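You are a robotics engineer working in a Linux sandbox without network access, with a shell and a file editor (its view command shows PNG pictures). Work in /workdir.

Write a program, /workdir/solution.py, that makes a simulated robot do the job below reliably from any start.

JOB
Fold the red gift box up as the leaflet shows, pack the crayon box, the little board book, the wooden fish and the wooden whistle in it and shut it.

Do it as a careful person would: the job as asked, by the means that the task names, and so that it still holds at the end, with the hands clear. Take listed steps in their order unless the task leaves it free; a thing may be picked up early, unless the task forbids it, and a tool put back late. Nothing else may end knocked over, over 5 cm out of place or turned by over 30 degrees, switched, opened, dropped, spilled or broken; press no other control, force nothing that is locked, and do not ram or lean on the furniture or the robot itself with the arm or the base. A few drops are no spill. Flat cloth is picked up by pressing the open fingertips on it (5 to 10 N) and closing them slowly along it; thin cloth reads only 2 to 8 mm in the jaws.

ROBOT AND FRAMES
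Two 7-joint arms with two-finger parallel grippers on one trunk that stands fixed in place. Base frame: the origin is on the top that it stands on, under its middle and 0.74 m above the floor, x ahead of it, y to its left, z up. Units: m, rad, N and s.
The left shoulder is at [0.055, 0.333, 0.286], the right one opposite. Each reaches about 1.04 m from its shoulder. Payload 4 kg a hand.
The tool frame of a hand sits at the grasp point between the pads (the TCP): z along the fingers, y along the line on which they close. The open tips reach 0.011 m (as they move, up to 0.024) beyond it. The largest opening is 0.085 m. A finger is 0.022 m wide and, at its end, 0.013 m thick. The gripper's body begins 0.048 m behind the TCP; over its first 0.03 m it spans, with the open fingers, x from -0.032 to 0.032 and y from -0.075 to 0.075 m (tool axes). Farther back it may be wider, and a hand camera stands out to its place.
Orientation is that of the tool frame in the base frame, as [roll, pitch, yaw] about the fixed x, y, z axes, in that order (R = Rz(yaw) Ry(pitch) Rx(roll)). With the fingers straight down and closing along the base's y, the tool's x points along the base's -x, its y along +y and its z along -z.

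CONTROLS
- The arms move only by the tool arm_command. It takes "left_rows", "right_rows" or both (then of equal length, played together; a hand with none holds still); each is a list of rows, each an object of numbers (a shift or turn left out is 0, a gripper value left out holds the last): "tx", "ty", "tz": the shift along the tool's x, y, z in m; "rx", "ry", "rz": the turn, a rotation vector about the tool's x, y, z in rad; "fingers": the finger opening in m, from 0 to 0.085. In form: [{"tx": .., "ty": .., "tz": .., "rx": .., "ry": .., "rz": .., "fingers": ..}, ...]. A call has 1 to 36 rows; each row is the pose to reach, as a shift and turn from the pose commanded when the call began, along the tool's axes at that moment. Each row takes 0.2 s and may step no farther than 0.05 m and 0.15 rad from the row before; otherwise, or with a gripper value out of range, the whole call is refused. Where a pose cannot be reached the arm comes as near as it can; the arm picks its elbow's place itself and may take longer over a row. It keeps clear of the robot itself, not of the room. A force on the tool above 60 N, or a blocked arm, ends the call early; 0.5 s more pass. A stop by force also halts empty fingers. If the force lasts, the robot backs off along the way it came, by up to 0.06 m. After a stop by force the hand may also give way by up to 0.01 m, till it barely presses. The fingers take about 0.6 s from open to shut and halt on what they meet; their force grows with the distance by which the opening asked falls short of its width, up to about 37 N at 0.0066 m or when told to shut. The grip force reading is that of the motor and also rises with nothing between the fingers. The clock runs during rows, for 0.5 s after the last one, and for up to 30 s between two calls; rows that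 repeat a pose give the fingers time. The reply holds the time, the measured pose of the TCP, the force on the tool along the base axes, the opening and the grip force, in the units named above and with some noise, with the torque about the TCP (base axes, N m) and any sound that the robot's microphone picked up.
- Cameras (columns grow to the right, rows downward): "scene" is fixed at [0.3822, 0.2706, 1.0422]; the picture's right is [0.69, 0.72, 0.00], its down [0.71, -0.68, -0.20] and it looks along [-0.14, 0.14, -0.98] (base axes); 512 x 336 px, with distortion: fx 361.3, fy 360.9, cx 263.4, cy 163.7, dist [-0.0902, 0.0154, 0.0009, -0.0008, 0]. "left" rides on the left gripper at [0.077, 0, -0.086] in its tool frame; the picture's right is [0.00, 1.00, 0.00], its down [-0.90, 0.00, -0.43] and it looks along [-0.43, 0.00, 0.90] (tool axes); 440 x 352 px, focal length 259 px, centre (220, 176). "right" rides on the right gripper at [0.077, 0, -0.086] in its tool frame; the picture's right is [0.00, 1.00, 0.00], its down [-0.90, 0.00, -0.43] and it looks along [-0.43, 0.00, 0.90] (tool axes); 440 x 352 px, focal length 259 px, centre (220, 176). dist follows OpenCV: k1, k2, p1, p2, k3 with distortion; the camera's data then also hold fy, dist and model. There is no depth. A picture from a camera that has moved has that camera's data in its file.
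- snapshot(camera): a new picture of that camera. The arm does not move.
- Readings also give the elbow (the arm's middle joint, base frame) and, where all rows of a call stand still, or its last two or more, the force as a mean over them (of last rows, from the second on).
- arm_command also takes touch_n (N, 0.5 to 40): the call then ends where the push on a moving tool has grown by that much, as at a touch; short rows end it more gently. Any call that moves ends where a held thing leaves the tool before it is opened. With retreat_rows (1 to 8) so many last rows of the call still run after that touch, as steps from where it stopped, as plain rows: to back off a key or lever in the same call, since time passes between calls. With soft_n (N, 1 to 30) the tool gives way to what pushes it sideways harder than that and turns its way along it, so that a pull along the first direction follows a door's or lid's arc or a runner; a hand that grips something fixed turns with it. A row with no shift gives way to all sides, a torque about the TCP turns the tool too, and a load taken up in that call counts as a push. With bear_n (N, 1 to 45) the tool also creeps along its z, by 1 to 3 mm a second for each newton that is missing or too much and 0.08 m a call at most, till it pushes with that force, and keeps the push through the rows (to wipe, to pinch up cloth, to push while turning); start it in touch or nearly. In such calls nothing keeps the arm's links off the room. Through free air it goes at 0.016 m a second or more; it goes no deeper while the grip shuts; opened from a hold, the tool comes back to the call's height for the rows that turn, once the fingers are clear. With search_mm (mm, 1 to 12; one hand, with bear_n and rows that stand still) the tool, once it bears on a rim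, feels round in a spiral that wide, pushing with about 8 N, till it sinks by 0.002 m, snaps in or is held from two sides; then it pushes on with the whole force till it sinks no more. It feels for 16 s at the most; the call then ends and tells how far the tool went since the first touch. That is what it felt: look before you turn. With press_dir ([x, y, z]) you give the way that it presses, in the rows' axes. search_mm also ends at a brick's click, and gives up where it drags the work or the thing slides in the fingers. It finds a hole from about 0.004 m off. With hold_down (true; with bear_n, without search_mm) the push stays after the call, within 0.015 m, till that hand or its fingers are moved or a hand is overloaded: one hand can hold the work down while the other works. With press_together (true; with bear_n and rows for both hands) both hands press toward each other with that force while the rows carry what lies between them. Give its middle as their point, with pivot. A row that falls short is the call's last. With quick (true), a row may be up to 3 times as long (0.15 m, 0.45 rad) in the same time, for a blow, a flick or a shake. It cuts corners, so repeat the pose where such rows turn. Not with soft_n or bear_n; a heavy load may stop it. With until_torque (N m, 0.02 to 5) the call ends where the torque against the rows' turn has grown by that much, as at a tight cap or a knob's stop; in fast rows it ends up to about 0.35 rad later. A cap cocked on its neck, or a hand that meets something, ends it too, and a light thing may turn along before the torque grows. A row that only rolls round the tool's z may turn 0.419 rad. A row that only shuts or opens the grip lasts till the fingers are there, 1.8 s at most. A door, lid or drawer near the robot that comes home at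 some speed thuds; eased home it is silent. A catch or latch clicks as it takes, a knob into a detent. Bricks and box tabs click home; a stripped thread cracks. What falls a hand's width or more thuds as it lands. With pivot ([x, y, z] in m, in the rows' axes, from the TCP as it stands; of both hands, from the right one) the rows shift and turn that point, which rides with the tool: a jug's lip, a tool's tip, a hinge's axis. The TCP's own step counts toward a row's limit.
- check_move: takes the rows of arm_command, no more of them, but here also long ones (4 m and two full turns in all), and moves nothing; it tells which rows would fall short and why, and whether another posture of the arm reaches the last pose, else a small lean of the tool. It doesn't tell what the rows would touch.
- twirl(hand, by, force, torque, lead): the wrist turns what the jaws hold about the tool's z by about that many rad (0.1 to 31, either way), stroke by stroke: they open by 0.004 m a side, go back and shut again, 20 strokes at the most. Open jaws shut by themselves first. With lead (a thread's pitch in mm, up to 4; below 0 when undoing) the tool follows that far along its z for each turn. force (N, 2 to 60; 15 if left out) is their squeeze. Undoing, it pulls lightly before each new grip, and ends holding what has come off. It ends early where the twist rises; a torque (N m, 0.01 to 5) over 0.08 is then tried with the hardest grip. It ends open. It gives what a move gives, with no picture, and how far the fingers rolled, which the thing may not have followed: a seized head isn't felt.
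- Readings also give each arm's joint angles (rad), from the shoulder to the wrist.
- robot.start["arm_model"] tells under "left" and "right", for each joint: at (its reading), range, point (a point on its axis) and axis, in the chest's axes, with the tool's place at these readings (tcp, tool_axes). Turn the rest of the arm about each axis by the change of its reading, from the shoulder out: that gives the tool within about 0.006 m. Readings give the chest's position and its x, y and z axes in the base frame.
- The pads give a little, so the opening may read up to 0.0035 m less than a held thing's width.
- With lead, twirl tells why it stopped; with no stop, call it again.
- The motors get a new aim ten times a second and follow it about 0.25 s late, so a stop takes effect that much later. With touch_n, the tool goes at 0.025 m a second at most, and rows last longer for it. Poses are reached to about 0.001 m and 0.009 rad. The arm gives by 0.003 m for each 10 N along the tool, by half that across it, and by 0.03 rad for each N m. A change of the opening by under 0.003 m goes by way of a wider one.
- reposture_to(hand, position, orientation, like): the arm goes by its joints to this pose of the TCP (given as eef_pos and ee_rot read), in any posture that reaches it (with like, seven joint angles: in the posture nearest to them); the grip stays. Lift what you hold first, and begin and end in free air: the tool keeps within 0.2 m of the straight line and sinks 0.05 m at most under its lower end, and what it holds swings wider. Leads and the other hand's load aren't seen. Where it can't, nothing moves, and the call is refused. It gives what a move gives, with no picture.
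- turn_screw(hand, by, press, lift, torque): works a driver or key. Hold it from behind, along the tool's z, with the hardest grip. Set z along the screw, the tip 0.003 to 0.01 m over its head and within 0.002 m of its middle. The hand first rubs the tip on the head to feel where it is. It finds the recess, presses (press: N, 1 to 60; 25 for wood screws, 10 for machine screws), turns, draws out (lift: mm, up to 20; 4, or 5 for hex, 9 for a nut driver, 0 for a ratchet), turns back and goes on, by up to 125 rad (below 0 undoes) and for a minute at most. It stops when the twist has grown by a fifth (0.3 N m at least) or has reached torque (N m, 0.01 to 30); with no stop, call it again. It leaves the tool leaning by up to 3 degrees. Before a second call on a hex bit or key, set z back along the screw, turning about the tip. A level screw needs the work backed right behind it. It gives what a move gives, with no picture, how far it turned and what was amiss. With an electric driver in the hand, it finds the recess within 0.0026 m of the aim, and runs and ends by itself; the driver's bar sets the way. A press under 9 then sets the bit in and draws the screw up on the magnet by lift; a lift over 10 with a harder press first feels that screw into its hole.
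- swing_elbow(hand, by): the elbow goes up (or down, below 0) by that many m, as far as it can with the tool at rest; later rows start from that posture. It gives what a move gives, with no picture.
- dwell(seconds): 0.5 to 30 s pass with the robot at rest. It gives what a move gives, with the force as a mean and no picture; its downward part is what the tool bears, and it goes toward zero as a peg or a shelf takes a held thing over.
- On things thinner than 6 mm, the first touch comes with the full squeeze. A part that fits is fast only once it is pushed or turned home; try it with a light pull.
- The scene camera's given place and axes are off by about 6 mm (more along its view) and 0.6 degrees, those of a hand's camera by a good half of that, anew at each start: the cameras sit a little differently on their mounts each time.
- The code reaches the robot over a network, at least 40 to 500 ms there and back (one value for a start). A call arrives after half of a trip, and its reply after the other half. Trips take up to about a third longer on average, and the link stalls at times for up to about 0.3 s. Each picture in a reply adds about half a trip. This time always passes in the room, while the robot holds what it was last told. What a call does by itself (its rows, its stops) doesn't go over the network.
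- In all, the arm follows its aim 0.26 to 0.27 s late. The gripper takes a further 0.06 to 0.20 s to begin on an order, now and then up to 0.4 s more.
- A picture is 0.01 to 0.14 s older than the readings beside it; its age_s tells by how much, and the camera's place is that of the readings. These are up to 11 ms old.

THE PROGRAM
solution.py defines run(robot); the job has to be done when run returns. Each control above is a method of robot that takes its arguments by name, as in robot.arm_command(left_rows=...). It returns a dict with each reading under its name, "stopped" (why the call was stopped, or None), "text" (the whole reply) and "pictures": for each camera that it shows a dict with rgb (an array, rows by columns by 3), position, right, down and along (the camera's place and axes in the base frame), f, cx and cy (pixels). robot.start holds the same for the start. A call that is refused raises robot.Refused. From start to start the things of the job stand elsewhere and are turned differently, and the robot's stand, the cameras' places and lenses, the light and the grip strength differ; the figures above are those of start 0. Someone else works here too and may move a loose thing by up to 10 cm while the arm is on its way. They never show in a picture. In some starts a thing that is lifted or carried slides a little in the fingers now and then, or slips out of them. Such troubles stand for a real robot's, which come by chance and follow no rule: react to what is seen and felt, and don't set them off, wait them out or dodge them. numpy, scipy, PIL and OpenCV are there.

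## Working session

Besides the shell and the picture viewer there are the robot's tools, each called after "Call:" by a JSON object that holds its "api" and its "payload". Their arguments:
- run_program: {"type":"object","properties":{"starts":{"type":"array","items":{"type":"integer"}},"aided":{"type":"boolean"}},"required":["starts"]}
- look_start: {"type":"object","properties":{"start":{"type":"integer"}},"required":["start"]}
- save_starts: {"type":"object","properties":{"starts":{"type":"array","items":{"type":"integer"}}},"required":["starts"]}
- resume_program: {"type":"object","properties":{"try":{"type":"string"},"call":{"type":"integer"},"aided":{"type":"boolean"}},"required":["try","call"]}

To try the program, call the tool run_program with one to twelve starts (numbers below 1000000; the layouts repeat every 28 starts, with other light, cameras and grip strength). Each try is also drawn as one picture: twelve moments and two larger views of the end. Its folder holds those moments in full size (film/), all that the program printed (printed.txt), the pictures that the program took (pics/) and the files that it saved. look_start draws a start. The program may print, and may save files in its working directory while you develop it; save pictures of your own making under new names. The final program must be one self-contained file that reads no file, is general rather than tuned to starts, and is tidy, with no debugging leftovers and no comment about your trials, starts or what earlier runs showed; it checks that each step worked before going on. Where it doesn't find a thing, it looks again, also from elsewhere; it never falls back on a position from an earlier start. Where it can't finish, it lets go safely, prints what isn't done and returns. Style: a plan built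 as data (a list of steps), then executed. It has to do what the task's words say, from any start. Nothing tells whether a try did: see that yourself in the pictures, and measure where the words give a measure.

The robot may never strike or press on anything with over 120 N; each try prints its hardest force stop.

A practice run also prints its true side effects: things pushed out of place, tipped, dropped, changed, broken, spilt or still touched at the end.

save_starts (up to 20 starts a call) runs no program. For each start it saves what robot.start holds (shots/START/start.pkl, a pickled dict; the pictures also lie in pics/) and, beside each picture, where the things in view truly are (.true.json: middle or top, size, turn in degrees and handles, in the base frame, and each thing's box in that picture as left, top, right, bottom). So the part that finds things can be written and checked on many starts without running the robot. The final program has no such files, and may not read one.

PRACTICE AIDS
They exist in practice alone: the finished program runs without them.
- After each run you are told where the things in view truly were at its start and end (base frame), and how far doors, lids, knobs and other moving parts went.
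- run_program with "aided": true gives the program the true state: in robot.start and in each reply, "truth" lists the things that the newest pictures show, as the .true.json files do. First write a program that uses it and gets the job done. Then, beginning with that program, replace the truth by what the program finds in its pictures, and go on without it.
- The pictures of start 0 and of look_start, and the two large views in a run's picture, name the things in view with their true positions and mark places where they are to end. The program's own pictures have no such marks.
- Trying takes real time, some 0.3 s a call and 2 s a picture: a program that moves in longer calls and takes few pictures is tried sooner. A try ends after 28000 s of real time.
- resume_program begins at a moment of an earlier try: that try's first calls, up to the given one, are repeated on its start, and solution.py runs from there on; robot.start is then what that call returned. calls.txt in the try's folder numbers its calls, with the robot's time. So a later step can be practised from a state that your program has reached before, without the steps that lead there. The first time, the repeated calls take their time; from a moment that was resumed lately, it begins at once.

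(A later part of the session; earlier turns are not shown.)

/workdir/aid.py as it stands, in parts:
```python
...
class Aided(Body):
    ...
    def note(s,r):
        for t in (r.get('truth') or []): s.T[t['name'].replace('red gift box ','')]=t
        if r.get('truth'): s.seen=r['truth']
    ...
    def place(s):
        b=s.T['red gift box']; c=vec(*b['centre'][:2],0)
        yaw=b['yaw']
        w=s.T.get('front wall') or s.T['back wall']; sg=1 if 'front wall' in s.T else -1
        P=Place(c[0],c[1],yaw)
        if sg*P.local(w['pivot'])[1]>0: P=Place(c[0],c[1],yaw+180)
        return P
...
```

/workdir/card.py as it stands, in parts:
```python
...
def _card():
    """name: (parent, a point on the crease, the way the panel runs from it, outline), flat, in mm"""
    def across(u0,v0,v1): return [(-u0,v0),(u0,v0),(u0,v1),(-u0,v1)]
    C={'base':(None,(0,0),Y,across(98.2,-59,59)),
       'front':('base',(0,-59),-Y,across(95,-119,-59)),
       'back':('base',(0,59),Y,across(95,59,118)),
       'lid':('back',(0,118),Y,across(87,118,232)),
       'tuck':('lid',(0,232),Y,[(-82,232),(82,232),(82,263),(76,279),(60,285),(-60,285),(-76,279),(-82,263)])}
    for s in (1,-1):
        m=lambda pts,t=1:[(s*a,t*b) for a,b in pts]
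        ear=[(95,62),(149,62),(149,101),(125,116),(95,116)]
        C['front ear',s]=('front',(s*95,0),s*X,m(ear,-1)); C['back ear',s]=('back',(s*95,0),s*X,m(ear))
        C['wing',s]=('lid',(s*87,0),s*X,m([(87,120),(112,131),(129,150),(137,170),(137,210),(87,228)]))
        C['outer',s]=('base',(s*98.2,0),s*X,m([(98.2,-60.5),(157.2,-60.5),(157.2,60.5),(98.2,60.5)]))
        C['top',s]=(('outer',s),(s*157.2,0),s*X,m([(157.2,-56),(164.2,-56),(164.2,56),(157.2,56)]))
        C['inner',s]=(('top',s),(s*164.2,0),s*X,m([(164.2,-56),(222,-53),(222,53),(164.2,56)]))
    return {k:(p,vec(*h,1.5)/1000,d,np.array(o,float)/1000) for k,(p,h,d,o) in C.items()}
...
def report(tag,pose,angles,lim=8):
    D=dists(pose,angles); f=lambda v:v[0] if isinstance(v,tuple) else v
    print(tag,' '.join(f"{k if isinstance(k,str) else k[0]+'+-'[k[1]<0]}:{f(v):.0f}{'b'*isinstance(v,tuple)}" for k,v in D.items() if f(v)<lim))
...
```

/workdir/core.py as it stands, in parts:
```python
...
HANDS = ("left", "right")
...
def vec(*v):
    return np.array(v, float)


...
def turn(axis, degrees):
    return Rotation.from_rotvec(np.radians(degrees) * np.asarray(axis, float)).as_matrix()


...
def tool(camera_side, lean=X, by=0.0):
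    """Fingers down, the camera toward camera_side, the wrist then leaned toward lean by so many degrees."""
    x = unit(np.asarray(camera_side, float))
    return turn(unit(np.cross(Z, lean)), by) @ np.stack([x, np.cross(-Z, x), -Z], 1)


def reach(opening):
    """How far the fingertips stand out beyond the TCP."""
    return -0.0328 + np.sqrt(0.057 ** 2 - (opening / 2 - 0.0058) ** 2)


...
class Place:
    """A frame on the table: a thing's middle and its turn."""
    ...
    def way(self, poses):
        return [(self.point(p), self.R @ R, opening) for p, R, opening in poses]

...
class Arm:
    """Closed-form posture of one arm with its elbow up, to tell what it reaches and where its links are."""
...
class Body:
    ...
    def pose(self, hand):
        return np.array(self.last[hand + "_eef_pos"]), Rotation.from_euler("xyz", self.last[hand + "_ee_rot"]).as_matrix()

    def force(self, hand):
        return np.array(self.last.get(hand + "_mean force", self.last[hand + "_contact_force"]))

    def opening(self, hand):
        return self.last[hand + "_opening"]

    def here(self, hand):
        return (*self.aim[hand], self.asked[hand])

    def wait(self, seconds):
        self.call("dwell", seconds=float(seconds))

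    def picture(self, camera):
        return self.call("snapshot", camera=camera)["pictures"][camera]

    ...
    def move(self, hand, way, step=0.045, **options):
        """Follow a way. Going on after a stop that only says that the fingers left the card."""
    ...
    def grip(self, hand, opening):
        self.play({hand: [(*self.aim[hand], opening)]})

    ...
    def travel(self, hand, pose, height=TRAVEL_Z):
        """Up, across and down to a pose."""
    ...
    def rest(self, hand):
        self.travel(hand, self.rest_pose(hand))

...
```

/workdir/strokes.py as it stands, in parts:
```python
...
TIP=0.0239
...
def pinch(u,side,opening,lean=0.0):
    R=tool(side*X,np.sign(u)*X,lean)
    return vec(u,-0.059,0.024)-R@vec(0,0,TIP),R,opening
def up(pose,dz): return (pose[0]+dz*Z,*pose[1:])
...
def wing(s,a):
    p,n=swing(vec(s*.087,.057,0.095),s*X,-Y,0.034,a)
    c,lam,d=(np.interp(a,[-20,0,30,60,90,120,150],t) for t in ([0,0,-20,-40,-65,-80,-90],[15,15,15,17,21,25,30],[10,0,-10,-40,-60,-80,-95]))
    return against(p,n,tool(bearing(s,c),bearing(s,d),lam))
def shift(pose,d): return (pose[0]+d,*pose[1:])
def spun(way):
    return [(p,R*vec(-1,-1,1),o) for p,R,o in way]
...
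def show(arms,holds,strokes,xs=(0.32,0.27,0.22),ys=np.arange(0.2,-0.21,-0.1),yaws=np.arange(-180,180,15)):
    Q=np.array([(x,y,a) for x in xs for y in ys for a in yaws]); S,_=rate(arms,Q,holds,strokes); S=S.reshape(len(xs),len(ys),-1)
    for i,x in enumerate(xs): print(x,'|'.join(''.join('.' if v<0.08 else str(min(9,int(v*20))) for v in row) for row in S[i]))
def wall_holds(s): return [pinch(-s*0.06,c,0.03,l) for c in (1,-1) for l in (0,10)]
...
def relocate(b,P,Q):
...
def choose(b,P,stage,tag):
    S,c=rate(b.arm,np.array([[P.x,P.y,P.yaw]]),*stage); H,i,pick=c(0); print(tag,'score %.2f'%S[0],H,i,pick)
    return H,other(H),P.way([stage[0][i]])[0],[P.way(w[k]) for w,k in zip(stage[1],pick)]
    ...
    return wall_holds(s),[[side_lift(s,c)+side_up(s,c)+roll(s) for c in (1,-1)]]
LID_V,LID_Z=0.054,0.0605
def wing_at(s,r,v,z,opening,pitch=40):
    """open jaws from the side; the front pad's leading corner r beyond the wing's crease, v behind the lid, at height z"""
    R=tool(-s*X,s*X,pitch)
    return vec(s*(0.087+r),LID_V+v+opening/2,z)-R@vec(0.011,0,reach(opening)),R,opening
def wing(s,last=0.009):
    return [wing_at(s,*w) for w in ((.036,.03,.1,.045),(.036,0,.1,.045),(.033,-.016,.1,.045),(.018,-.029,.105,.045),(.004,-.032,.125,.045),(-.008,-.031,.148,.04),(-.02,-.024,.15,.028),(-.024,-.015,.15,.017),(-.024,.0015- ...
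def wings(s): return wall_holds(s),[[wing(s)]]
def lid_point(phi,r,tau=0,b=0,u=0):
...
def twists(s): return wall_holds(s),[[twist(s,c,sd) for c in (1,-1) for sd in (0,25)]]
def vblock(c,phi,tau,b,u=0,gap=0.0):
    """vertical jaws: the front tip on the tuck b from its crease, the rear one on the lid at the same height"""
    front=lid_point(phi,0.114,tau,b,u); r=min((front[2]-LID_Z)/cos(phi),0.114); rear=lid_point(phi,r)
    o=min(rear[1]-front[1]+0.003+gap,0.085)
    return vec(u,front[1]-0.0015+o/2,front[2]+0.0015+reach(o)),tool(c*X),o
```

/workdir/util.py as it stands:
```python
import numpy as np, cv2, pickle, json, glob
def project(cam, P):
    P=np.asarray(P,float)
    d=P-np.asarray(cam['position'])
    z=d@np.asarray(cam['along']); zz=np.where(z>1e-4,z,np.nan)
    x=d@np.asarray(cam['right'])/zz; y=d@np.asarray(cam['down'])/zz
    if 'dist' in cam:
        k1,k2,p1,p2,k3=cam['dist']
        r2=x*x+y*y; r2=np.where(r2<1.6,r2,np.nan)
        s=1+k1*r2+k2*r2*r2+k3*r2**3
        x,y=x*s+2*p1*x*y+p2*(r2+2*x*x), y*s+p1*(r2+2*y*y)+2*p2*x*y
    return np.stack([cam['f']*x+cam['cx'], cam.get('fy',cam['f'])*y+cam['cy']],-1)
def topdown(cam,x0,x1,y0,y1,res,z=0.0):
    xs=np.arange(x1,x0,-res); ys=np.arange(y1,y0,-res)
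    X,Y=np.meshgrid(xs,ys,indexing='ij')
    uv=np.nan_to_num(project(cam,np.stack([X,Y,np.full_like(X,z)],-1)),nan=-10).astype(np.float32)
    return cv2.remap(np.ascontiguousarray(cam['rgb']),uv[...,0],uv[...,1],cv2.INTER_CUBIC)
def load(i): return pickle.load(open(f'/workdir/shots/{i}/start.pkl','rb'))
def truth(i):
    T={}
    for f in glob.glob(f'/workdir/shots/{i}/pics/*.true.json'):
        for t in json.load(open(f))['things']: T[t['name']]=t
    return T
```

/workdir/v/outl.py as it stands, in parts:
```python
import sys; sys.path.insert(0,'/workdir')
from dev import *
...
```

```bash
cd /workdir && sed -i 's/LID_V,LID_Z=0.054,0.0605/LID_V,LID_Z=0.062,0.0605/' strokes.py && cat > t1.py <<'E'
from strokes import *; from card import *; from util import *
A={'front':90,'back':87,'lid':3}
for s in (1,-1): A.update({('front ear',s):90,('back ear',s):90,('outer',s):90,('top',s):90,('inner',s):90})
for w,a in zip(wing(1),(0,20,45,70,88,106,130,150,165)):
    report(a,w,{**A,('wing',1):a},12)
for phi,b in ((0,.035),(20,.035),(40,.035),(55,.032),(62,.028),(68,.02),(75,.01)):
    w=vblock(1,phi,112,b); report(phi,w,{**A,'lid':3+phi,'tuck':112,('wing',1):90,('wing',-1):90},10)
E
python t1.py
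cat > solution.py <<'E'
import sys; sys.path.insert(0,'/workdir')
from aid import *
from strokes import *
def ang(b):
    return ' '.join('%s=%d'%(k,round(b.T[n]['now'])) for k,n in (('bw','back wall'),('lid','lid'),('tuck','tuck flap'),('rw','right lid wing'),('lw','left lid wing')) if n in b.T and any(t is b.T[n] for t in b.seen))
def run(robot):
    b=Aided(robot); P=Place(0.312,-0.163,90)
    def rep(t,L):
        B=b.T['red gift box']; print(f'[{b.n}] {t} o={b.opening(L):.4f} g={b.last[L+"_finger_force"]:.0f} F',(P.R.T@b.force(L)).round(1),ang(b),B['centre'][:2],B['yaw'],B['tilt'])
    for s,Q in ((1,None),(-1,(0.31,0.0,90))):
        if Q: P=relocate(b,P,Q)
        if s<0: P=relocate(b,P,(0.31,-0.1,135)) if 0 else P
        H,L,hp,ways=choose(b,P,wings(s),'wing'); way=ways[0]
        b.travel(H,hp); b.grip(H,0.0)
        b.travel(L,shift(way[0],P.R@vec(s*0.03,0.01,0.02)))
        for i,w in enumerate(way):
            b.move(L,[w],step=0.01)
            if i in(2,4): b.picture(L)
            rep(i,L)
        b.wait(8); rep('held',L)
        b.move(L,P.way([wing_at(s,-0.02,-0.058,0.15,0.07),wing_at(s,0.05,-0.058,0.19,0.07)])); rep('free',L)
        b.rest(L); b.grip(H,0.03); b.rest(H); b.picture('scene'); rep('rest',L)
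        break
E
python mock.py -24
```

```text
0 
20 wing+:0b
45 wing+:4
70 wing+:3
88 wing+:1
106 lid:7 wing+:-1
130 lid:2 tuck:4 wing+:-1
150 lid:0 tuck:2b wing+:-0
165 lid:-0 tuck:1b wing+:-0
0 lid:-0 tuck:1
20 lid:0 tuck:1
40 lid:1 tuck:1
55 lid:1 tuck:0
62 lid:1 tuck:0
68 lid:0 tuck:0
75 lid:0 tuck:-1
wing score -0.51 left 1 [0]
   !! call 1 left slack -0.30 gap 0.090 q [ 1.1   1.17  0.    0.72  0.08  1.41 -2.69]
   !! call 3 right slack 0.09 gap -0.077 q [ 1.34  0.84 -0.    1.42  0.15  1.57 -2.96]
   !! call 4 right slack 0.09 gap -0.077 q [ 1.31  0.83 -0.    1.54  0.17  1.46 -2.96]
   !! call 5 right slack 0.10 gap -0.077 q [ 1.25  0.84 -0.    1.51  0.2   1.47 -2.92]
   !! call 6 right slack 0.14 gap -0.063 q [ 1.22  0.84 -0.    1.5   0.22  1.47 -2.89]
   !! call 8 right slack 0.16 gap -0.064 q [ 1.19  0.82 -0.    1.53  0.24  1.45 -2.87]
   !! call 9 right slack 0.18 gap -0.067 q [ 1.18  0.77 -0.    1.57  0.25  1.47 -2.86]
   !! call 11 right slack 0.20 gap -0.066 q [ 1.16  0.71  0.    1.59  0.26  1.5  -2.84]
   !! call 12 right slack 0.21 gap -0.056 q [ 1.16  0.69  0.    1.63  0.26  1.48 -2.84]
   !! call 13 right slack 0.21 gap -0.057 q [ 1.16  0.68  0.    1.65  0.26  1.48 -2.85]
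   !! call 14 right slack 0.20 gap -0.059 q [ 1.17  0.68  0.    1.65  0.26  1.48 -2.85]
   !! call 16 right slack 0.20 gap -0.059 q [ 1.18  0.76 -0.    1.33  0.25  1.7  -2.81]
   !! call 17 right slack 0.11 gap -0.039 q [-0.56  0.03  0.    1.78  0.    1.32  0.56]
   !! call 19 left slack -0.30 gap 0.090 q [-0.56  0.03 -0.    1.78 -0.    1.32  0.56]

calls 20
```

```bash
cd /workdir && sed -i 's/def wings(s): return wall_holds(s),\[\[wing(s)\]\]/def wings(s): return wall_holds(s),[[wing(s),spun(wing(s))]]/' strokes.py && cat > t1.py <<'E'
from strokes import *; from card import *; from util import *
st=load(24); arms={h:Arm(st,h) for h in HANDS}
print('     '+'|'.join(['-180  -90   0     90    ']*5))
print('wing+'); show(arms,*wings(1))
print('wing-'); show(arms,*wings(-1))
print('twist+'); show(arms,*twists(1))
print('twist-'); show(arms,*twists(-1))
E
python t1.py
```

```text
     -180  -90   0     90    |-180  -90   0     90    |-180  -90   0     90    |-180  -90   0     90    |-180  -90   0     90    
wing+
0.32 ...........6799996......|......112334699972......|......56678255666.......|......59998512235.......|.....479974....133......
0.27 ...........6899973......|.........15788884.......|......15567744453.......|......278764....2.......|.....15654..............
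0.22 ...........135774.......|.........12367761.......|.......324445333........|.......421.2............|......21................
wing-
0.32 ..479974...........331..|1589995.............5322|5287665.............6665|6433211............27999|76.................69999
0.27 ...45651................|.467872.............2...|4776551.............3544|8751................4888|86.................37999
0.22 .....12.................|.2.124..................|544423...............333|6321................1677|31..................4775
twist+
0.32 ............3555465552..|.........345643245553...|..4.......58883.265542..|2.........588851.56764.4|.........268522..45774..
0.27 ............355554334...|.........13456333455....|.2........26885235432...|.32.......15785.23555...|..........332.....242...
0.22 ............257532222...|..........1334553342....|...........347233322....|...........2343...23....|.2......................
twist-
0.32 5862...........47754..22|885.........24.46765.258|885.......4....245562.38|6543............35554234|3..............255564555
0.27 233.............242.....|751.......23....55532.58|862........2....23453258|5431.............5543336|3...............44345555
0.22 ...........2............|32...............32...34|43...............2233327|331..............2433554|2...............22223575
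```

```bash
cd /workdir && cat >> strokes.py <<'E'
def vform(s,c): return [vblock(c,-6,t,0.034,s*0.03,g) for t,g in ((20,.02),(40,.015),(60,.01),(80,.005),(95,.002),(112,0))]
def vswing(s,c): return [vblock(c,p,t,b,s*0.03) for p,t,b in ((0,112,.035),(10,112,.035),(20,112,.035),(30,112,.035),(40,112,.035),(48,112,.034),(55,112,.032),(62,112,.028),(68,110,.02),(75,105,.012))]
def tucks(s): return wall_holds(s),twists(s)[1]+[[vform(s,c)+vswing(s,c)[:1] for c in (1,-1)]]
E
cat > solution.py <<'E'
import sys; sys.path.insert(0,'/workdir')
from aid import *
from strokes import *
def ang(b):
    return ' '.join('%s=%d'%(k,round(b.T[n]['now'])) for k,n in (('bw','back wall'),('lid','lid'),('tuck','tuck flap'),('rw','right lid wing'),('lw','left lid wing')) if n in b.T and any(t is b.T[n] for t in b.seen))
def run(robot):
    b=Aided(robot); P=Place(0.312,-0.163,90)
    def rep(t,L):
        B=b.T['red gift box']; print(f'[{b.n}] {t} o={b.opening(L):.4f} g={b.last[L+"_finger_force"]:.0f} F',(P.R.T@b.force(L)).round(1),ang(b),B['centre'][:2],B['yaw'],B['tilt'])
    for s,Q in ((1,(0.315,-0.04,45)),(-1,(0.315,-0.04,150))):
        if Q: P=relocate(b,P,Q)
        H,L,hp,ways=choose(b,P,wings(s),'wing'); way=ways[0]
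        b.travel(H,hp); b.grip(H,0.0)
        b.travel(L,shift(way[0],P.R@vec(s*0.03,0.01,0.02)))
        for i,w in enumerate(way):
            b.move(L,[w],step=0.01)
            if i in(0,4): b.picture(L)
            rep(i,L)
        b.wait(8); rep('held',L)
        b.move(L,[(P.way([w])[0][0],way[0][1],w[2]) for w in [wing_at(s,-0.02,-0.058,0.15,0.07),wing_at(s,0.05,-0.058,0.19,0.07)]]); rep('free',L)
        b.rest(L); b.grip(H,0.03); b.rest(H); b.picture('scene'); rep('rest',L)
E
python mock.py -24
```

```text
wing score 0.28 right 0 [1]
wing score 0.36 left 2 [1]

calls 52
```

Call:
{"api": "resume_program", "payload": {"try": "032_start24", "call": 194, "aided": true}}

```text
start 24: the program ran to its end; ended at 628 s after 53 calls; force stops 0; side effects: none; picture: runs/033_start24/film.png
truly, at the start (base frame, m): red gift box middle [0.237, -0.106, 0.002], turned 101.0 degrees; crayon box middle [0.267, 0.136, 0.009], turned -35.0 degrees; red gift box inside top [0.234, -0.107, 0.003], turned 101.0 degrees; little board book middle [0.087, 0.101, 0.009], turned -121.0 degrees; wooden fish middle [0.274, 0.302, 0.009], turned 110.0 degrees; wooden whistle middle [-0.005, 0.179, 0.009], turned -171.0 degrees; red gift box front wall middle [0.324, -0.089, 0.002], turned to 0.0 degrees (shut 90.0, open 0.0); red gift box left front ear middle [0.347, -0.207, 0.002], turned to -0.0 degrees (shut 90.0, open 0.0); red gift box right front ear middle [0.299, 0.03, 0.002], turned to -0.0 degrees (shut 90.0, open 0.0); red gift box left outer wall middle [0.263, -0.231, 0.002], turned to -0.0 degrees (shut 90.0, open 0.0); red gift box left wall top middle [0.269, -0.264, 0.002], turned to 0.0 degrees (shut 90.0, open 0.0); red gift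 box right outer wall middle [0.212, 0.02, 0.002], turned to -0.0 degrees (shut 90.0, open 0.0); red gift box left inner wall middle [0.276, -0.295, 0.002], turned to 0.0 degrees (shut 90.0, open 0.0); red gift box right wall top middle [0.206, 0.052, 0.002], turned to -0.0 degrees (shut 90.0, open 0.0); red gift box back wall middle [0.151, -0.123, 0.002], turned to -0.0 degrees (shut 90.0, open 0.0); red gift box right inner wall middle [0.199, 0.083, 0.002], turned to 0.0 degrees (shut 90.0, open 0.0)
truly, at the end (base frame, m): red gift box middle [0.315, -0.038, 0.002], turned 150.0 degrees; crayon box middle [0.267, 0.136, 0.009], turned -35.0 degrees; red gift box inside top [0.313, -0.041, 0.003], turned 150.0 degrees; little board book middle [0.087, 0.101, 0.009], turned -121.0 degrees; wooden fish middle [0.274, 0.302, 0.009], turned 110.0 degrees; wooden whistle middle [-0.005, 0.179, 0.009], turned -171.0 degrees; red gift box left lid wing middle [0.385, -0.132, 0.118], turned to 11.6 degrees (shut 90.0, open 0.0); small candle middle [0.185, -0.805, 0.036], turned 90.0 degrees; red gift box tuck flap middle [0.294, -0.074, 0.2], turned to -1.1 degrees (shut 90.0, open 0.0); pillar middle [0.125, -0.815, 0.083], turned 90.0 degrees
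truly, parts that move: red gift box front wall turns from 90 (shut) to 0 (open) degrees: 0 at the start, 0 to 91.3 on the way, 91.3 at the end; red gift box left front ear turns from 90 (shut) to 0 (open) degrees: -0 at the start, -0 to -0 on the way, -0 at the end; red gift box right front ear turns from 90 (shut) to 0 (open) degrees: -0 at the start, -0 to 90.1 on the way, 89.5 at the end; red gift box left outer wall turns from 90 (shut) to 0 (open) degrees: -0 at the start, -0 to 89.6 on the way, 89.6 at the end; red gift box left wall top turns from 90 (shut) to 0 (open) degrees: 0 at the start, 0 to 83.7 on the way, 83.4 at the end; red gift box right outer wall turns from 90 (shut) to 0 (open) degrees: -0 at the start, -0 to 90.4 on the way, 89.6 at the end; red gift box left inner wall turns from 90 (shut) to 0 (open) degrees: 0 at the start, 0 to 95.8 on the way, 95.8 at the end; red gift box right wall top turns from 90 (shut) to 0 (open) degrees: -0 at the start, -0 to 97.4 on the way, 83.4 at the end
wing score 0.28 right 0 [1]
[11] 0 o=0.0450 g=0 F [-0.4  1.1 -0.2] bw=86 rw=0 lw=0 [0.318, -0.041] 45.0 0
[12] 1 o=0.0450 g=0 F [0.1 0.8 1.1] bw=86 rw=9 lw=0 [0.319, -0.041] 44.0 0
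[13] 2 o=0.0450 g=0 F [ 1.   1.  -0.5] bw=91 rw=12 lw=0 [0.319, -0.041] 44.0 1
[14] 3 o=0.0464 g=0 F [3.4 2.  0.7] lid=17 rw=16 lw=0 [0.319, -0.042] 44.0 2
[16] 4 o=0.0464 g=0 F [ 6.   3.2 -2.1] lid=16 rw=21 [0.317, -0.041] 44.0 5
[17] 5 o=0.0415 g=0 F [ 6.3  3.  -2. ] bw=91 lid=13 rw=24 [0.318, -0.041] 45.0 8
[18] 6 o=0.0302 g=0 F [9.5 1.1 0.5] lid=12 rw=33 [0.313, -0.04] 47.0 10
[19] 7 o=0.0193 g=0 F [8.8 1.9 1.6] lid=8 rw=40 [0.31, -0.039] 49.0 10
[20] 8 o=0.0117 g=5 F [8.4 0.9 2.5] lid=6 rw=40 [0.31, -0.039] 49.0 9
[21] held o=0.0115 g=4 F [8. 1. 2.] lid=6 rw=40 [0.311, -0.04] 50.0 9
[22] free o=0.0701 g=0 F [-0.6 -0.6 -0.6] bw=91 lid=7 rw=21 lw=0 [0.32, -0.039] 45.0 9
[27] rest o=0.0847 g=0 F [-0.6  0.5 -1. ]  [0.317, -0.04] 46.0 0
wing score 0.36 left 2 [1]
[38] 0 o=0.0451 g=0 F [ 0.1 -0.4 -0.3] bw=91 lid=6 rw=21 lw=0 [0.315, -0.038] 150.0 1
[39] 1 o=0.0451 g=0 F [0.5 0.4 0.9] bw=91 rw=21 lw=2 [0.315, -0.038] 150.0 1
[40] 2 o=0.0451 g=0 F [-0.2  1.   0.1] bw=91 rw=21 lw=13 [0.316, -0.037] 151.0 1
[41] 3 o=0.0459 g=0 F [-3.1  3.  -1.5] lid=14 rw=21 lw=30 [0.315, -0.037] 151.0 2
[43] 4 o=0.0462 g=0 F [-5.   3.4 -1.3] lid=14 rw=21 lw=28 [0.315, -0.038] 150.0 3
[44] 5 o=0.0412 g=0 F [-2.2  2.  -0.2] bw=91 lid=17 tuck=1 rw=21 lw=15 [0.316, -0.038] 151.0 2
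[45] 6 o=0.0282 g=0 F [-1.6  2.6  0.4] bw=91 lid=16 tuck=1 rw=21 lw=13 [0.316, -0.038] 150.0 2
[46] 7 o=0.0172 g=0 F [-0.3  1.2  0.6] bw=91 lid=13 tuck=1 rw=21 lw=12 [0.316, -0.038] 151.0 2
[47] 8 o=0.0082 g=0 F [-0.3 -0.4  0.5] bw=91 lid=9 tuck=1 rw=21 lw=12 [0.315, -0.039] 150.0 2
[48] held o=0.0082 g=0 F [-0.   0.1 -0. ] bw=91 lid=8 tuck=1 rw=21 lw=12 [0.316, -0.038] 150.0 2
[49] free o=0.0701 g=0 F [0.  0.4 0.3] bw=91 lid=5 tuck=-1 rw=21 lw=12 [0.316, -0.039] 150.0 1
[53] rest o=0.0847 g=0 F [-0.6  0.  -0.1] tuck=-1 lw=12 [0.315, -0.038] 150.0 0
```

```bash
cd /workdir && python -c "
import glob,cv2,numpy as np
f=[x for x in sorted(glob.glob('runs/033_start24/pics/*.png')) if 'scene' not in x]; print(f)
ims=[cv2.imread(x) for x in f]
cv2.imwrite('v/a.png',np.vstack([np.hstack(ims[:2]),np.hstack(ims[2:4])]))"
```

```text
['runs/033_start24/pics/251_left.png', 'runs/033_start24/pics/256_left.png', 'runs/033_start24/pics/279_right.png', 'runs/033_start24/pics/285_right.png']
```

View /workdir/v/a.png

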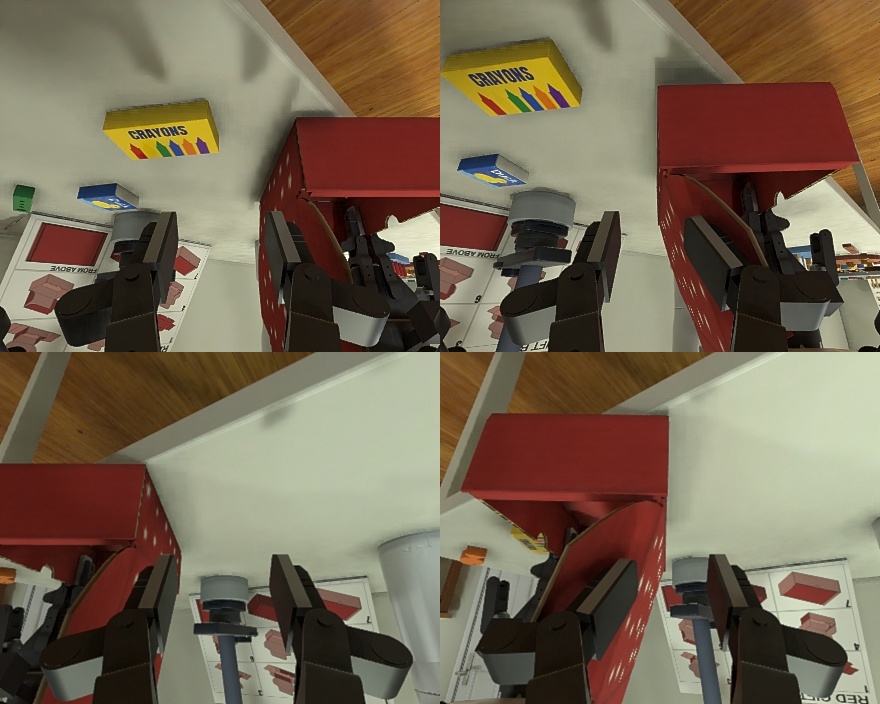

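```bash
cd /workdir
cat >> strokes.py <<'E'
def wing_pinch(s,a,opening=0.0,pitch=15):
    T=turn(Z,-s*a); R=T@tool(s*X,s*X,pitch)
    return vec(s*0.087,LID_V-0.002,0.136)+T@vec(s*0.031,0,0)-R@vec(0,0,TIP),R,opening
def wing_twist(s,pitch=15,top=100): return [wing_pinch(s,a,0.0,pitch) for a in np.linspace(0,top,11)]
def wing(s,last=0.009):
    return [wing_at(s,*w,pitch=45) for w in ((.05,-.018,.112,.045),(.028,-.024,.112,.045),(.012,-.033,.112,.045),(-.006,-.034,.112,.045),(-.018,-.027,.112,.033),(-.024,-.016,.112,.019),(-.024,.0015-last,.112,last))]
def mid_holds(s): return [pinch(-s*u,c,0.03,l) for c in (1,-1) for u,l in ((0.025,10),(0.025,20),(0.04,10))]
def wings(s): return mid_holds(s),[[wing_twist(s,15),spun(wing_twist(s,30))],[wing(s),spun(wing(s))]]
E
cat > t1.py <<'E'
from strokes import *; from card import *; from util import *
A={'front':90,'back':87,'lid':3}
for s in (1,-1): A.update({('front ear',s):90,('back ear',s):90,('outer',s):90,('top',s):90,('inner',s):90})
for k in (0,5,10):
    report(k,wing_twist(1)[k],{**A,('wing',1):10*k},20); report(k,spun(wing_twist(1,30))[k],{**A,('wing',1):10*k},20)
for w,a in zip(wing(1),(35,45,72,100,125,148,165)):
    report(a,w,{**A,('wing',1):a},12); report(a,spun([w])[0],{**A,('wing',1):a},12)
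st=load(24); arms={h:Arm(st,h) for h in HANDS}
print('     '+'|'.join(['-180  -90   0     90    ']*5))
print('wing+'); show(arms,*wings(1))
print('wing-'); show(arms,*wings(-1))
print('tuck+'); show(arms,*tucks(1))
E
python t1.py
```

```text
0 wing+:-1
0 wing+:-1
5 wing+:-1
5 wing+:-1
10 lid:20 tuck:15 wing+:-1
10 wing+:-1
35 wing+:9
35 wing+:9
45 wing+:-1
45 wing+:-1
72 wing+:-1
72 wing+:-1
100 lid:9 wing+:-1
100 lid:9 wing+:-1
125 lid:4 wing+:-1
125 lid:4 wing+:-1
148 lid:1 wing+:-1
148 lid:1 wing+:-1
165 lid:-0 wing+:-0
165 lid:-0 wing+:-0
     -180  -90   0     90    |-180  -90   0     90    |-180  -90   0     90    |-180  -90   0     90    |-180  -90   0     90    
wing+
0.32 ...........23685341.....|............365333......|..........21.21132......|.........173....13......|........345.....13......
0.27 ...........4688732......|...........365443.......|...........531..........|..........55............|.........22.............
0.22 .............3542.......|............35431.......|...........221..........|........................|........................
wing-
0.32 ..543..............31...|.371...............31...|.12................23112|3..................33356|32................143586
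0.27 ..22....................|.55.....................|35.....................1|63..................3445|64.................23788
0.22 ........................|........................|22.....................1|3...................1345|....................2453
tuck+
0.32 ............3555444442..|.........142343245553...|..4.......5561..265542..|2.........5775...5576..4|.........267522..455....
0.27 ............343322222...|.........13235333455....|.2........2441.125432...|.32.......1523..23455...|..........321.....23....
0.22 ............221.........|..........1324432342....|...........1..22132.....|...........2......21....|........................
```

```bash
cd /workdir && cat > solution.py <<'E'
import sys; sys.path.insert(0,'/workdir')
from aid import *
from strokes import *
def ang(b):
    return ' '.join('%s=%d'%(k,round(b.T[n]['now'])) for k,n in (('bw','back wall'),('lid','lid'),('tuck','tuck flap'),('rw','right lid wing'),('lw','left lid wing')) if n in b.T and any(t is b.T[n] for t in b.seen))
def run(robot):
    b=Aided(robot); P=Place(0.312,-0.163,90)
    def rep(t,L):
        B=b.T['red gift box']; print(f'[{b.n}] {t} o={b.opening(L):.4f} g={b.last[L+"_finger_force"]:.0f} F',(P.R.T@b.force(L)).round(1),ang(b),B['centre'][:2],B['yaw'],B['tilt'])
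    for s,Q in ((-1,(0.315,-0.11,165)),(1,(0.315,-0.11,-30))):
        P=relocate(b,P,Q)
        H,L,hp,(tw,way)=choose(b,P,wings(s),'wing')
        b.travel(H,hp); b.grip(H,0.0); b.move(H,[up(b.here(H),-0.0015)])
        b.travel(L,(*tw[0][:2],0.04)); b.picture(L); b.grip(L,0.0); rep('pinched',L)
        b.move(L,tw[:6]); rep('half',L); b.move(L,tw[6:]); rep('twisted',L)
        b.move(L,tw[:6:-1]); b.grip(L,0.04); b.move(L,[up(b.here(L),0.05)]); rep('let go',L)
        b.travel(L,shift(way[0],P.R@vec(s*0.02,0.0,0.01)))
        for i,w in enumerate(way):
            b.move(L,[w],step=0.01)
            if i in(4,): b.picture(L)
            rep(i,L)
        b.wait(8); rep('held',L)
        b.move(L,[(P.way([w])[0][0],way[0][1],w[2]) for w in [wing_at(s,-0.02,-0.062,0.112,0.075,45),wing_at(s,0.05,-0.062,0.16,0.075,45)]]); rep('free',L)
        b.rest(L); b.grip(H,0.03); b.rest(H); b.picture('scene'); rep('rest',L)
E
python mock.py -24
```

```text
wing score 0.33 left 0 [0 1]
   !! call 19 right slack -0.09 gap 0.061 q [ 0.08  1.01 -0.    1.1  -0.25  1.78 -0.3 ]
   !! call 30 right slack -0.04 gap 0.136 q [-0.56  0.03  0.    1.78  0.    1.32  0.56]
wing score 0.38 left 3 [0 0]
   !! call 55 right slack -0.01 gap 0.081 q [ 0.12  1.04 -0.    1.03 -0.45  1.73  2.58]
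   !! call 66 right slack 0.08 gap 0.089 q [-0.56  0.03  0.    1.78 -0.    1.32  0.56]

calls 70
```

Call:
{"api": "resume_program", "payload": {"try": "032_start24", "call": 194, "aided": true}}

```text
start 24: the program ran to its end; ended at 690 s after 73 calls; force stops 0; side effects: none; picture: runs/034_start24/film.png
truly, at the start (base frame, m): red gift box middle [0.237, -0.106, 0.002], turned 101.0 degrees; crayon box middle [0.267, 0.136, 0.009], turned -35.0 degrees; red gift box inside top [0.234, -0.107, 0.003], turned 101.0 degrees; little board book middle [0.087, 0.101, 0.009], turned -121.0 degrees; wooden fish middle [0.274, 0.302, 0.009], turned 110.0 degrees; wooden whistle middle [-0.005, 0.179, 0.009], turned -171.0 degrees; red gift box front wall middle [0.324, -0.089, 0.002], turned to 0.0 degrees (shut 90.0, open 0.0); red gift box left front ear middle [0.347, -0.207, 0.002], turned to -0.0 degrees (shut 90.0, open 0.0); red gift box right front ear middle [0.299, 0.03, 0.002], turned to -0.0 degrees (shut 90.0, open 0.0); red gift box left outer wall middle [0.263, -0.231, 0.002], turned to -0.0 degrees (shut 90.0, open 0.0); red gift box left wall top middle [0.269, -0.264, 0.002], turned to 0.0 degrees (shut 90.0, open 0.0); red gift box right outer wall middle [0.212, 0.02, 0.002], turned to -0.0 degrees (shut 90.0, open 0.0); red gift box left inner wall middle [0.276, -0.295, 0.002], turned to 0.0 degrees (shut 90.0, open 0.0); red gift box right wall top middle [0.206, 0.052, 0.002], turned to -0.0 degrees (shut 90.0, open 0.0); red gift box back wall middle [0.151, -0.123, 0.002], turned to -0.0 degrees (shut 90.0, open 0.0); red gift box right inner wall middle [0.199, 0.083, 0.002], turned to 0.0 degrees (shut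 90.0, open 0.0)
truly, at the end (base frame, m): red gift box middle [0.316, -0.111, 0.002], turned -30.0 degrees; crayon box middle [0.267, 0.136, 0.009], turned -35.0 degrees; little board book middle [0.087, 0.101, 0.009], turned -121.0 degrees; wooden fish middle [0.274, 0.302, 0.009], turned 110.0 degrees; wooden whistle middle [-0.005, 0.179, 0.009], turned -171.0 degrees; red gift box right wall top middle [0.399, -0.158, 0.061], turned to 81.0 degrees (shut 90.0, open 0.0); red gift box right lid wing middle [0.408, -0.12, 0.118], turned to 98.7 degrees (shut 90.0, open 0.0); small candle middle [0.185, -0.805, 0.036], turned 90.0 degrees; red gift box front wall middle [0.287, -0.161, 0.031], turned to 90.1 degrees (shut 90.0, open 0.0); pillar middle [0.125, -0.815, 0.083], turned 90.0 degrees
truly, parts that move: red gift box front wall turns from 90 (shut) to 0 (open) degrees: 0 at the start, 0 to 90.8 on the way, 90.1 at the end; red gift box left front ear turns from 90 (shut) to 0 (open) degrees: -0 at the start, -0 to -0 on the way, -0 at the end; red gift box right front ear turns from 90 (shut) to 0 (open) degrees: -0 at the start, -0 to 89.5 on the way, 89.5 at the end; red gift box left outer wall turns from 90 (shut) to 0 (open) degrees: -0 at the start, -0 to 89.6 on the way, 89.5 at the end; red gift box left wall top turns from 90 (shut) to 0 (open) degrees: 0 at the start, 0 to 83.6 on the way, 83.4 at the end; red gift box right outer wall turns from 90 (shut) to 0 (open) degrees: -0 at the start, -0 to 89.6 on the way, 89.6 at the end; red gift box left inner wall turns from 90 (shut) to 0 (open) degrees: 0 at the start, 0 to 95.9 on the way, 95.9 at the end; red gift box right wall top turns from 90 (shut) to 0 (open) degrees: -0 at the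 start, -0 to 81 on the way, 81 at the end
re 0.33 left 0 [0 1]
[14] pinched o=0.0031 g=29 F [-0.4  0.7  0.1] bw=86 lid=5 lw=0 [0.314, -0.11] 165.0 0
[15] half o=0.0031 g=29 F [-1.4  2.3 -1.3] bw=86 lid=4 tuck=1 lw=50 [0.314, -0.109] 165.0 1
[16] twisted o=0.0033 g=29 F [ 0.7  1.6 -0.3] bw=86 lid=3 tuck=1 lw=99 [0.315, -0.11] 165.0 1
[19] let go o=0.0402 g=0 F [0.4 1.1 0. ] bw=86 tuck=1 lw=50 [0.314, -0.111] 165.0 1
SHORT ['right hand out of reach, approached as far as the arm can: row 12 (row 12: joint 6 at its end (1 is at the shoulder); short by 0.011 m and 0.087 rad)']
[22] 0 o=0.0447 g=0 F [ 0.2 -0.1  0.9] bw=86 lw=50 [0.313, -0.111] 165.0 1
[23] 1 o=0.0447 g=0 F [ 0.1 -0.1 -0.1] lw=52 [0.313, -0.111] 165.0 1
[24] 2 o=0.0447 g=0 F [-1.1  0.4 -0.3] lw=73 [0.313, -0.111] 165.0 1
[25] 3 o=0.0447 g=0 F [-1.1 -0.6  0.4] lid=6 lw=96 [0.312, -0.111] 164.0 1
[27] 4 o=0.0327 g=0 F [-2.1  1.1 -0.5] lid=6 lw=117 [0.312, -0.111] 164.0 0
[28] 5 o=0.0195 g=1 F [-2.9  1.  -0.4] lid=7 lw=140 [0.311, -0.111] 164.0 0
[29] 6 o=0.0098 g=2 F [-1.8  0.8 -0.2] lid=7 lw=163 [0.311, -0.11] 164.0 0
[30] held o=0.0098 g=2 F [-2.3  0.7 -0.1] lid=7 lw=163 [0.311, -0.11] 164.0 0
[31] free o=0.0753 g=0 F [ 0.1 -1.  -0.2] bw=88 lid=8 lw=97 [0.314, -0.111] 165.0 0
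[36] rest o=0.0853 g=0 F [0.9 0.4 0. ] bw=88 lid=8 tuck=1 rw=0 lw=97 [0.314, -0.111] 165.0 0
wing score 0.38 left 3 [0 0]
[51] pinched o=0.0027 g=29 F [ 0.1 -0.   0.2] bw=88 lid=2 tuck=1 rw=0 lw=97 [0.316, -0.11] -30.0 0
[52] half o=0.0032 g=28 F [1.2 1.1 3.1] bw=88 lid=2 tuck=1 rw=50 lw=97 [0.317, -0.11] -30.0 0
[53] twisted o=0.0028 g=28 F [1.3 1.1 3. ] bw=88 lid=2 tuck=1 rw=100 [0.316, -0.11] -30.0 0
[56] let go o=0.0401 g=0 F [0.8 0.2 0.9] bw=88 lid=5 tuck=1 rw=50 lw=97 [0.317, -0.111] -30.0 0
[59] 0 o=0.0447 g=0 F [-0.9 -1.1 -0.5] bw=88 rw=50 lw=97 [0.316, -0.11] -30.0 0
[60] 1 o=0.0447 g=0 F [ 0.9  0.3 -0.3] bw=88 rw=50 lw=97 [0.317, -0.111] -30.0 0
[61] 2 o=0.0447 g=0 F [ 2.1  0.8 -0.8] bw=88 lid=6 rw=74 [0.316, -0.11] -30.0 0
[62] 3 o=0.0454 g=0 F [ 1.8 -0.1 -0.3] bw=88 lid=6 rw=104 [0.316, -0.11] -30.0 0
[64] 4 o=0.0331 g=1 F [ 2.5  0.1 -0.8] lid=5 rw=127 [0.316, -0.109] -30.0 0
[65] 5 o=0.0192 g=0 F [ 1.9 -0.7 -0.4] lid=4 rw=145 [0.316, -0.109] -29.0 0
[66] 6 o=0.0092 g=2 F [ 1.5 -0.4  2.4] lid=3 rw=165 [0.316, -0.11] -30.0 0
[67] held o=0.0092 g=1 F [ 1.  -0.4  0.4] lid=3 rw=166 [0.316, -0.11] -30.0 0
[68] free o=0.0752 g=0 F [-0.4  0.2  0.2] bw=87 rw=99 lw=97 [0.316, -0.111] -30.0 0
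[73] rest o=0.0852 g=0 F [ 0.1  0.8 -0.3] rw=99 [0.316, -0.111] -30.0 0
```

```bash
cd /workdir
tail -1 runs/034_start24/calls.txt
cat > solution.py <<'E'
import sys; sys.path.insert(0,'/workdir')
from aid import *
from strokes import *
def ang(b):
    return ' '.join('%s=%d'%(k,round(b.T[n]['now'])) for k,n in (('bw','back wall'),('lid','lid'),('tuck','tuck flap'),('rw','right lid wing'),('lw','left lid wing')) if n in b.T and any(t is b.T[n] for t in b.seen))
def run(robot):
    b=Aided(robot); P=Place(0.316,-0.111,-30); s=1
    def rep(t,L):
        B=b.T['red gift box']; print(f'[{b.n}] {t} o={b.opening(L):.4f} g={b.last[L+"_finger_force"]:.0f} F',(P.R.T@b.force(L)).round(1),ang(b),B['centre'][:2],B['yaw'],B['tilt'])
    H,L,hp,(tw,way)=choose(b,P,tucks(s),'tuck')
    b.travel(H,hp); b.grip(H,0.0); b.move(H,[up(b.here(H),-0.0015)])
    b.travel(L,(*tw[0][:2],0.04)); b.picture(L); b.grip(L,0.0); rep('pinched',L)
    b.move(L,tw[:5]); rep('half',L); b.move(L,tw[5:]); rep('twisted',L)
    b.move(L,tw[:4:-1]); b.grip(L,0.04); p,R,o=b.here(L); b.move(L,[(p-0.06*R[:,2],R,o)]); rep('let go',L)
    b.travel(L,up(way[0],0.02)); b.picture(L)
    for i,w in enumerate(way):
        b.move(L,[w],step=0.01); rep(i,L)
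    b.picture(L)
    b.grip(H,0.03); p,R,o=b.here(H); b.move(H,[(p-0.06*R[:,2],R,o)]); b.rest(H); rep('alone',L)
    c=np.sign((P.R.T@way[0][1])[0,0])
    for i,w in enumerate(P.way(vswing(s,c))):
        b.move(L,[w],step=0.01); rep(i,L)
        if i in (4,6,8): b.picture(L)
    p,R,o=P.way([vblock(c,75,105,.02,s*0.03)])[0]
    for z in (0.075,0.068,0.063,0.06):
        b.move(L,[(vec(p[0],p[1],z+reach(o)),R,o)],step=0.005); rep(z,L)
    b.wait(5); b.move(L,[up(b.here(L),0.01)],step=0.005); rep('up',L); b.move(L,[up(b.here(L),0.05)]); rep('up',L); b.picture(L)
    b.rest(L); b.picture('scene'); rep('rest',L)
E
python mock.py -24
```

```text
267 689.6 s snapshot
tuck score 0.24 left 1 [1 0]
   !! call 24 left slack 0.54 gap -0.059 q [-0.56  0.03 -0.    1.78 -0.    1.32  0.56]

calls 47
```

Call:
{"api": "resume_program", "payload": {"try": "034_start24", "call": 267, "aided": true}}

```text
start 24: the program crashed; ended at 727 s after 25 calls; force stops 0; side effects: gift box flap is still touched; picture: runs/035_start24/film.png
truly, at the start (base frame, m): red gift box middle [0.237, -0.106, 0.002], turned 101.0 degrees; crayon box middle [0.267, 0.136, 0.009], turned -35.0 degrees; red gift box inside top [0.234, -0.107, 0.003], turned 101.0 degrees; little board book middle [0.087, 0.101, 0.009], turned -121.0 degrees; wooden fish middle [0.274, 0.302, 0.009], turned 110.0 degrees; wooden whistle middle [-0.005, 0.179, 0.009], turned -171.0 degrees; red gift box front wall middle [0.324, -0.089, 0.002], turned to 0.0 degrees (shut 90.0, open 0.0); red gift box left front ear middle [0.347, -0.207, 0.002], turned to -0.0 degrees (shut 90.0, open 0.0); red gift box right front ear middle [0.299, 0.03, 0.002], turned to -0.0 degrees (shut 90.0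, open 0.0); red gift box left outer wall middle [0.263, -0.231, 0.002], turned to -0.0 degrees (shut 90.0, open 0.0); red gift box left wall top middle [0.269, -0.264, 0.002], turned to 0.0 degrees (shut 90.0, open 0.0); red gift box right outer wall middle [0.212, 0.02, 0.002], turned to -0.0 degrees (shut 90.0, open 0.0); red gift box left inner wall middle [0.276, -0.295, 0.002], turned to 0.0 degrees (shut 90.0, open 0.0); red gift box right wall top middle [0.206, 0.052, 0.002], turned to -0.0 degrees (shut 90.0, open 0.0); red gift box back wall middle [0.151, -0.123, 0.002], turned to -0.0 degrees (shut 90.0, open 0.0); red gift box right inner wall middle [0.199, 0.083, 0.002], turned to 0.0 degrees (shut 90.0, open 0.0)
truly, at the end (base frame, m): red gift box middle [0.316, -0.111, 0.002], turned -30.0 degrees; crayon box middle [0.267, 0.136, 0.009], turned -35.0 degrees; little board book middle [0.087, 0.101, 0.009], turned -121.0 degrees; wooden fish middle [0.274, 0.302, 0.009], turned 110.0 degrees; wooden whistle middle [-0.005, 0.179, 0.009], turned -171.0 degrees; red gift box tuck flap middle [0.329, -0.089, 0.163], turned to 106.1 degrees (shut 90.0, open 0.0); red gift box lid middle [0.345, -0.062, 0.117], turned to 14.0 degrees (shut 90.0, open 0.0); red gift box right lid wing middle [0.406, -0.122, 0.115], turned to 98.3 degrees (shut 90.0, open 0.0); red gift box right wall top middle [0.398, -0.159, 0.061], turned to 81.0 degrees (shut 90.0, open 0.0); red gift box back wall middle [0.347, -0.058, 0.031], turned to 83.9 degrees (shut 90.0, open 0.0); red gift box right back ear middle [0.416, -0.128, 0.032], turned to 89.5 degrees (shut 90.0, open 0.0); red gift box right inner wall middle [0.395, -0.157, 0.033], turned to 98.2 degrees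 (shut 90.0, open 0.0); red gift box right outer wall middle [0.401, -0.161, 0.031], turned to 89.6 degrees (shut 90.0, open 0.0); red gift box left wall top middle [0.233, -0.063, 0.061], turned to 83.4 degrees (shut 90.0, open 0.0); red gift box front wall middle [0.286, -0.162, 0.031], turned to 90.1 degrees (shut 90.0, open 0.0); red gift box left inner wall middle [0.237, -0.065, 0.032], turned to 95.9 degrees (shut 90.0, open 0.0)
truly, parts that move: red gift box front wall turns from 90 (shut) to 0 (open) degrees: 0 at the start, 0 to 90.5 on the way, 90.1 at the end; red gift box left front ear turns from 90 (shut) to 0 (open) degrees: -0 at the start, -0 to -0 on the way, -0 at the end; red gift box right front ear turns from 90 (shut) to 0 (open) degrees: -0 at the start, -0 to -0 on the way, -0 at the end; red gift box left outer wall turns from 90 (shut) to 0 (open) degrees: -0 at the start, -0 to 89.5 on the way, 89.5 at the end; red gift box left wall top turns from 90 (shut) to 0 (open) degrees: 0 at the start, 0 to 83.6 on the way, 83.4 at the end; red gift box right outer wall turns from 90 (shut) to 0 (open) degrees: -0 at the start, -0 to 89.6 on the way, 89.6 at the end; red gift box left inner wall turns from 90 (shut) to 0 (open) degrees: 0 at the start, 0 to 95.9 on the way, 95.9 at the end; red gift box right wall top turns from 90 (shut) to 0 (open) degrees: -0 at the start, -0 to 81 on the way, 81 at the end
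tuck score 0.24 left 1 [1 0]
[6] pinched o=0.0029 g=29 F [0.  0.2 0.4] bw=87 lid=5 tuck=0 rw=98 lw=96 [0.316, -0.111] -30.0 0
[7] half o=0.0031 g=28 F [-3.2 -2.7  6.2] bw=84 lid=1 tuck=36 rw=98 lw=96 [0.316, -0.111] -30.0 0
[8] twisted o=0.0031 g=29 F [-1.5 -1.1  6.8] bw=84 lid=-9 tuck=78 rw=98 lw=96 [0.317, -0.111] -30.0 0
[11] let go o=0.0399 g=0 F [0.7 0.3 0.2] bw=84 lid=-1 tuck=38 rw=98 lw=96 [0.316, -0.111] -30.0 0
[14] 0 o=0.0308 g=0 F [0.5 0.5 0.3] bw=84 lid=1 tuck=38 rw=98 lw=96 [0.316, -0.111] -30.0 0
[15] 1 o=0.0368 g=0 F [ 0.4  0.1 -0.1] bw=84 lid=6 tuck=40 rw=98 lw=96 [0.316, -0.112] -30.0 0
[16] 2 o=0.0407 g=0 F [0.7 1.1 1.4] bw=84 lid=9 tuck=50 rw=98 lw=96 [0.315, -0.112] -30.0 0
[17] 3 o=0.0412 g=1 F [-0.3 -0.3  5.2] bw=84 lid=10 tuck=65 rw=98 lw=96 [0.315, -0.111] -30.0 0
[18] 4 o=0.0401 g=1 F [-0.1 -0.3  5.1] bw=84 lid=10 tuck=80 rw=98 lw=96 [0.315, -0.111] -30.0 0
[19] 5 o=0.0352 g=1 F [-0.8 -0.4  6.1] bw=84 lid=8 tuck=107 rw=98 lw=96 [0.316, -0.111] -30.0 0
[20] 6 o=0.0358 g=1 F [ 0.2 -0.5  6.7] bw=84 lid=14 tuck=106 rw=98 lw=96 [0.316, -0.111] -30.0 0
SHORT ['left hand out of reach, approached as far as the arm can: row 7 (row 7: the arm would meet the other arm; short by 0.038 m and 0.035 rad)']
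SHORT ['left hand out of reach, approached as far as the arm can: row 1 (row 1: the arm would meet the other arm; short by 0.041 m and 0.035 rad)']
Traceback (most recent call last):
  File "solution.py", line 19, in run
    b.grip(H,0.03); p,R,o=b.here(H); b.move(H,[(p-0.06*R[:,2],R,o)]); b.rest(H); rep('alone',L)
                                                                      ~~~~~~^^^
  File "/workdir/core.py", line 275, in rest
    self.travel(hand, self.rest_pose(hand))
    ~~~~~~~~~~~^^^^^^^^^^^^^^^^^^^^^^^^^^^^
  File "/workdir/core.py", line 264, in travel
    raise Failed(f"the {hand} hand did not get to its place ({stopped}, {self.off(hand, pose):.3f})")
core.Failed: the left hand did not get to its place (None, 0.603)
```

```bash
cd /workdir && cat > solution.py <<'E'
import sys; sys.path.insert(0,'/workdir')
from aid import *
from strokes import *
def ang(b):
    return ' '.join('%s=%d'%(k,round(b.T[n]['now'])) for k,n in (('bw','back wall'),('lid','lid'),('tuck','tuck flap'),('rw','right lid wing'),('lw','left lid wing')) if n in b.T and any(t is b.T[n] for t in b.seen))
def run(robot):
    b=Aided(robot); P=Place(0.316,-0.111,-30); s=1; H,L='left','right'
    def rep(t,L):
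        B=b.T['red gift box']; print(f'[{b.n}] {t} o={b.opening(L):.4f} g={b.last[L+"_finger_force"]:.0f} F',(P.R.T@b.force(L)).round(1),ang(b),B['centre'][:2],B['yaw'],B['tilt'])
    c=np.sign((P.R.T@b.pose(L)[1])[0,0]); w=P.way(vswing(s,c))[0]; b.aim[L]=w[:2]; b.asked[L]=w[2]
    b.move(H,[shift(b.here(H),vec(0.03,0.12,0.05))]); rep('alone',L)
    for i,w in enumerate(P.way(vswing(s,c))):
        b.move(L,[w],step=0.01); rep(i,L)
        if i in (4,6,8): b.picture(L)
    p,R,o=P.way([vblock(c,75,105,.02,s*0.03)])[0]
    for z in (0.075,0.068,0.063,0.06):
        b.move(L,[(vec(p[0],p[1],z+reach(o)),R,o)],step=0.005); rep(z,L)
    b.wait(5); b.move(L,[up(b.here(L),0.01)],step=0.005); rep('up',L); b.move(L,[up(b.here(L),0.05)]); rep('up',L); b.picture(L)
    b.rest(L); b.rest(H); b.picture('scene'); rep('rest',L)
E
```

```text
(no output)
```

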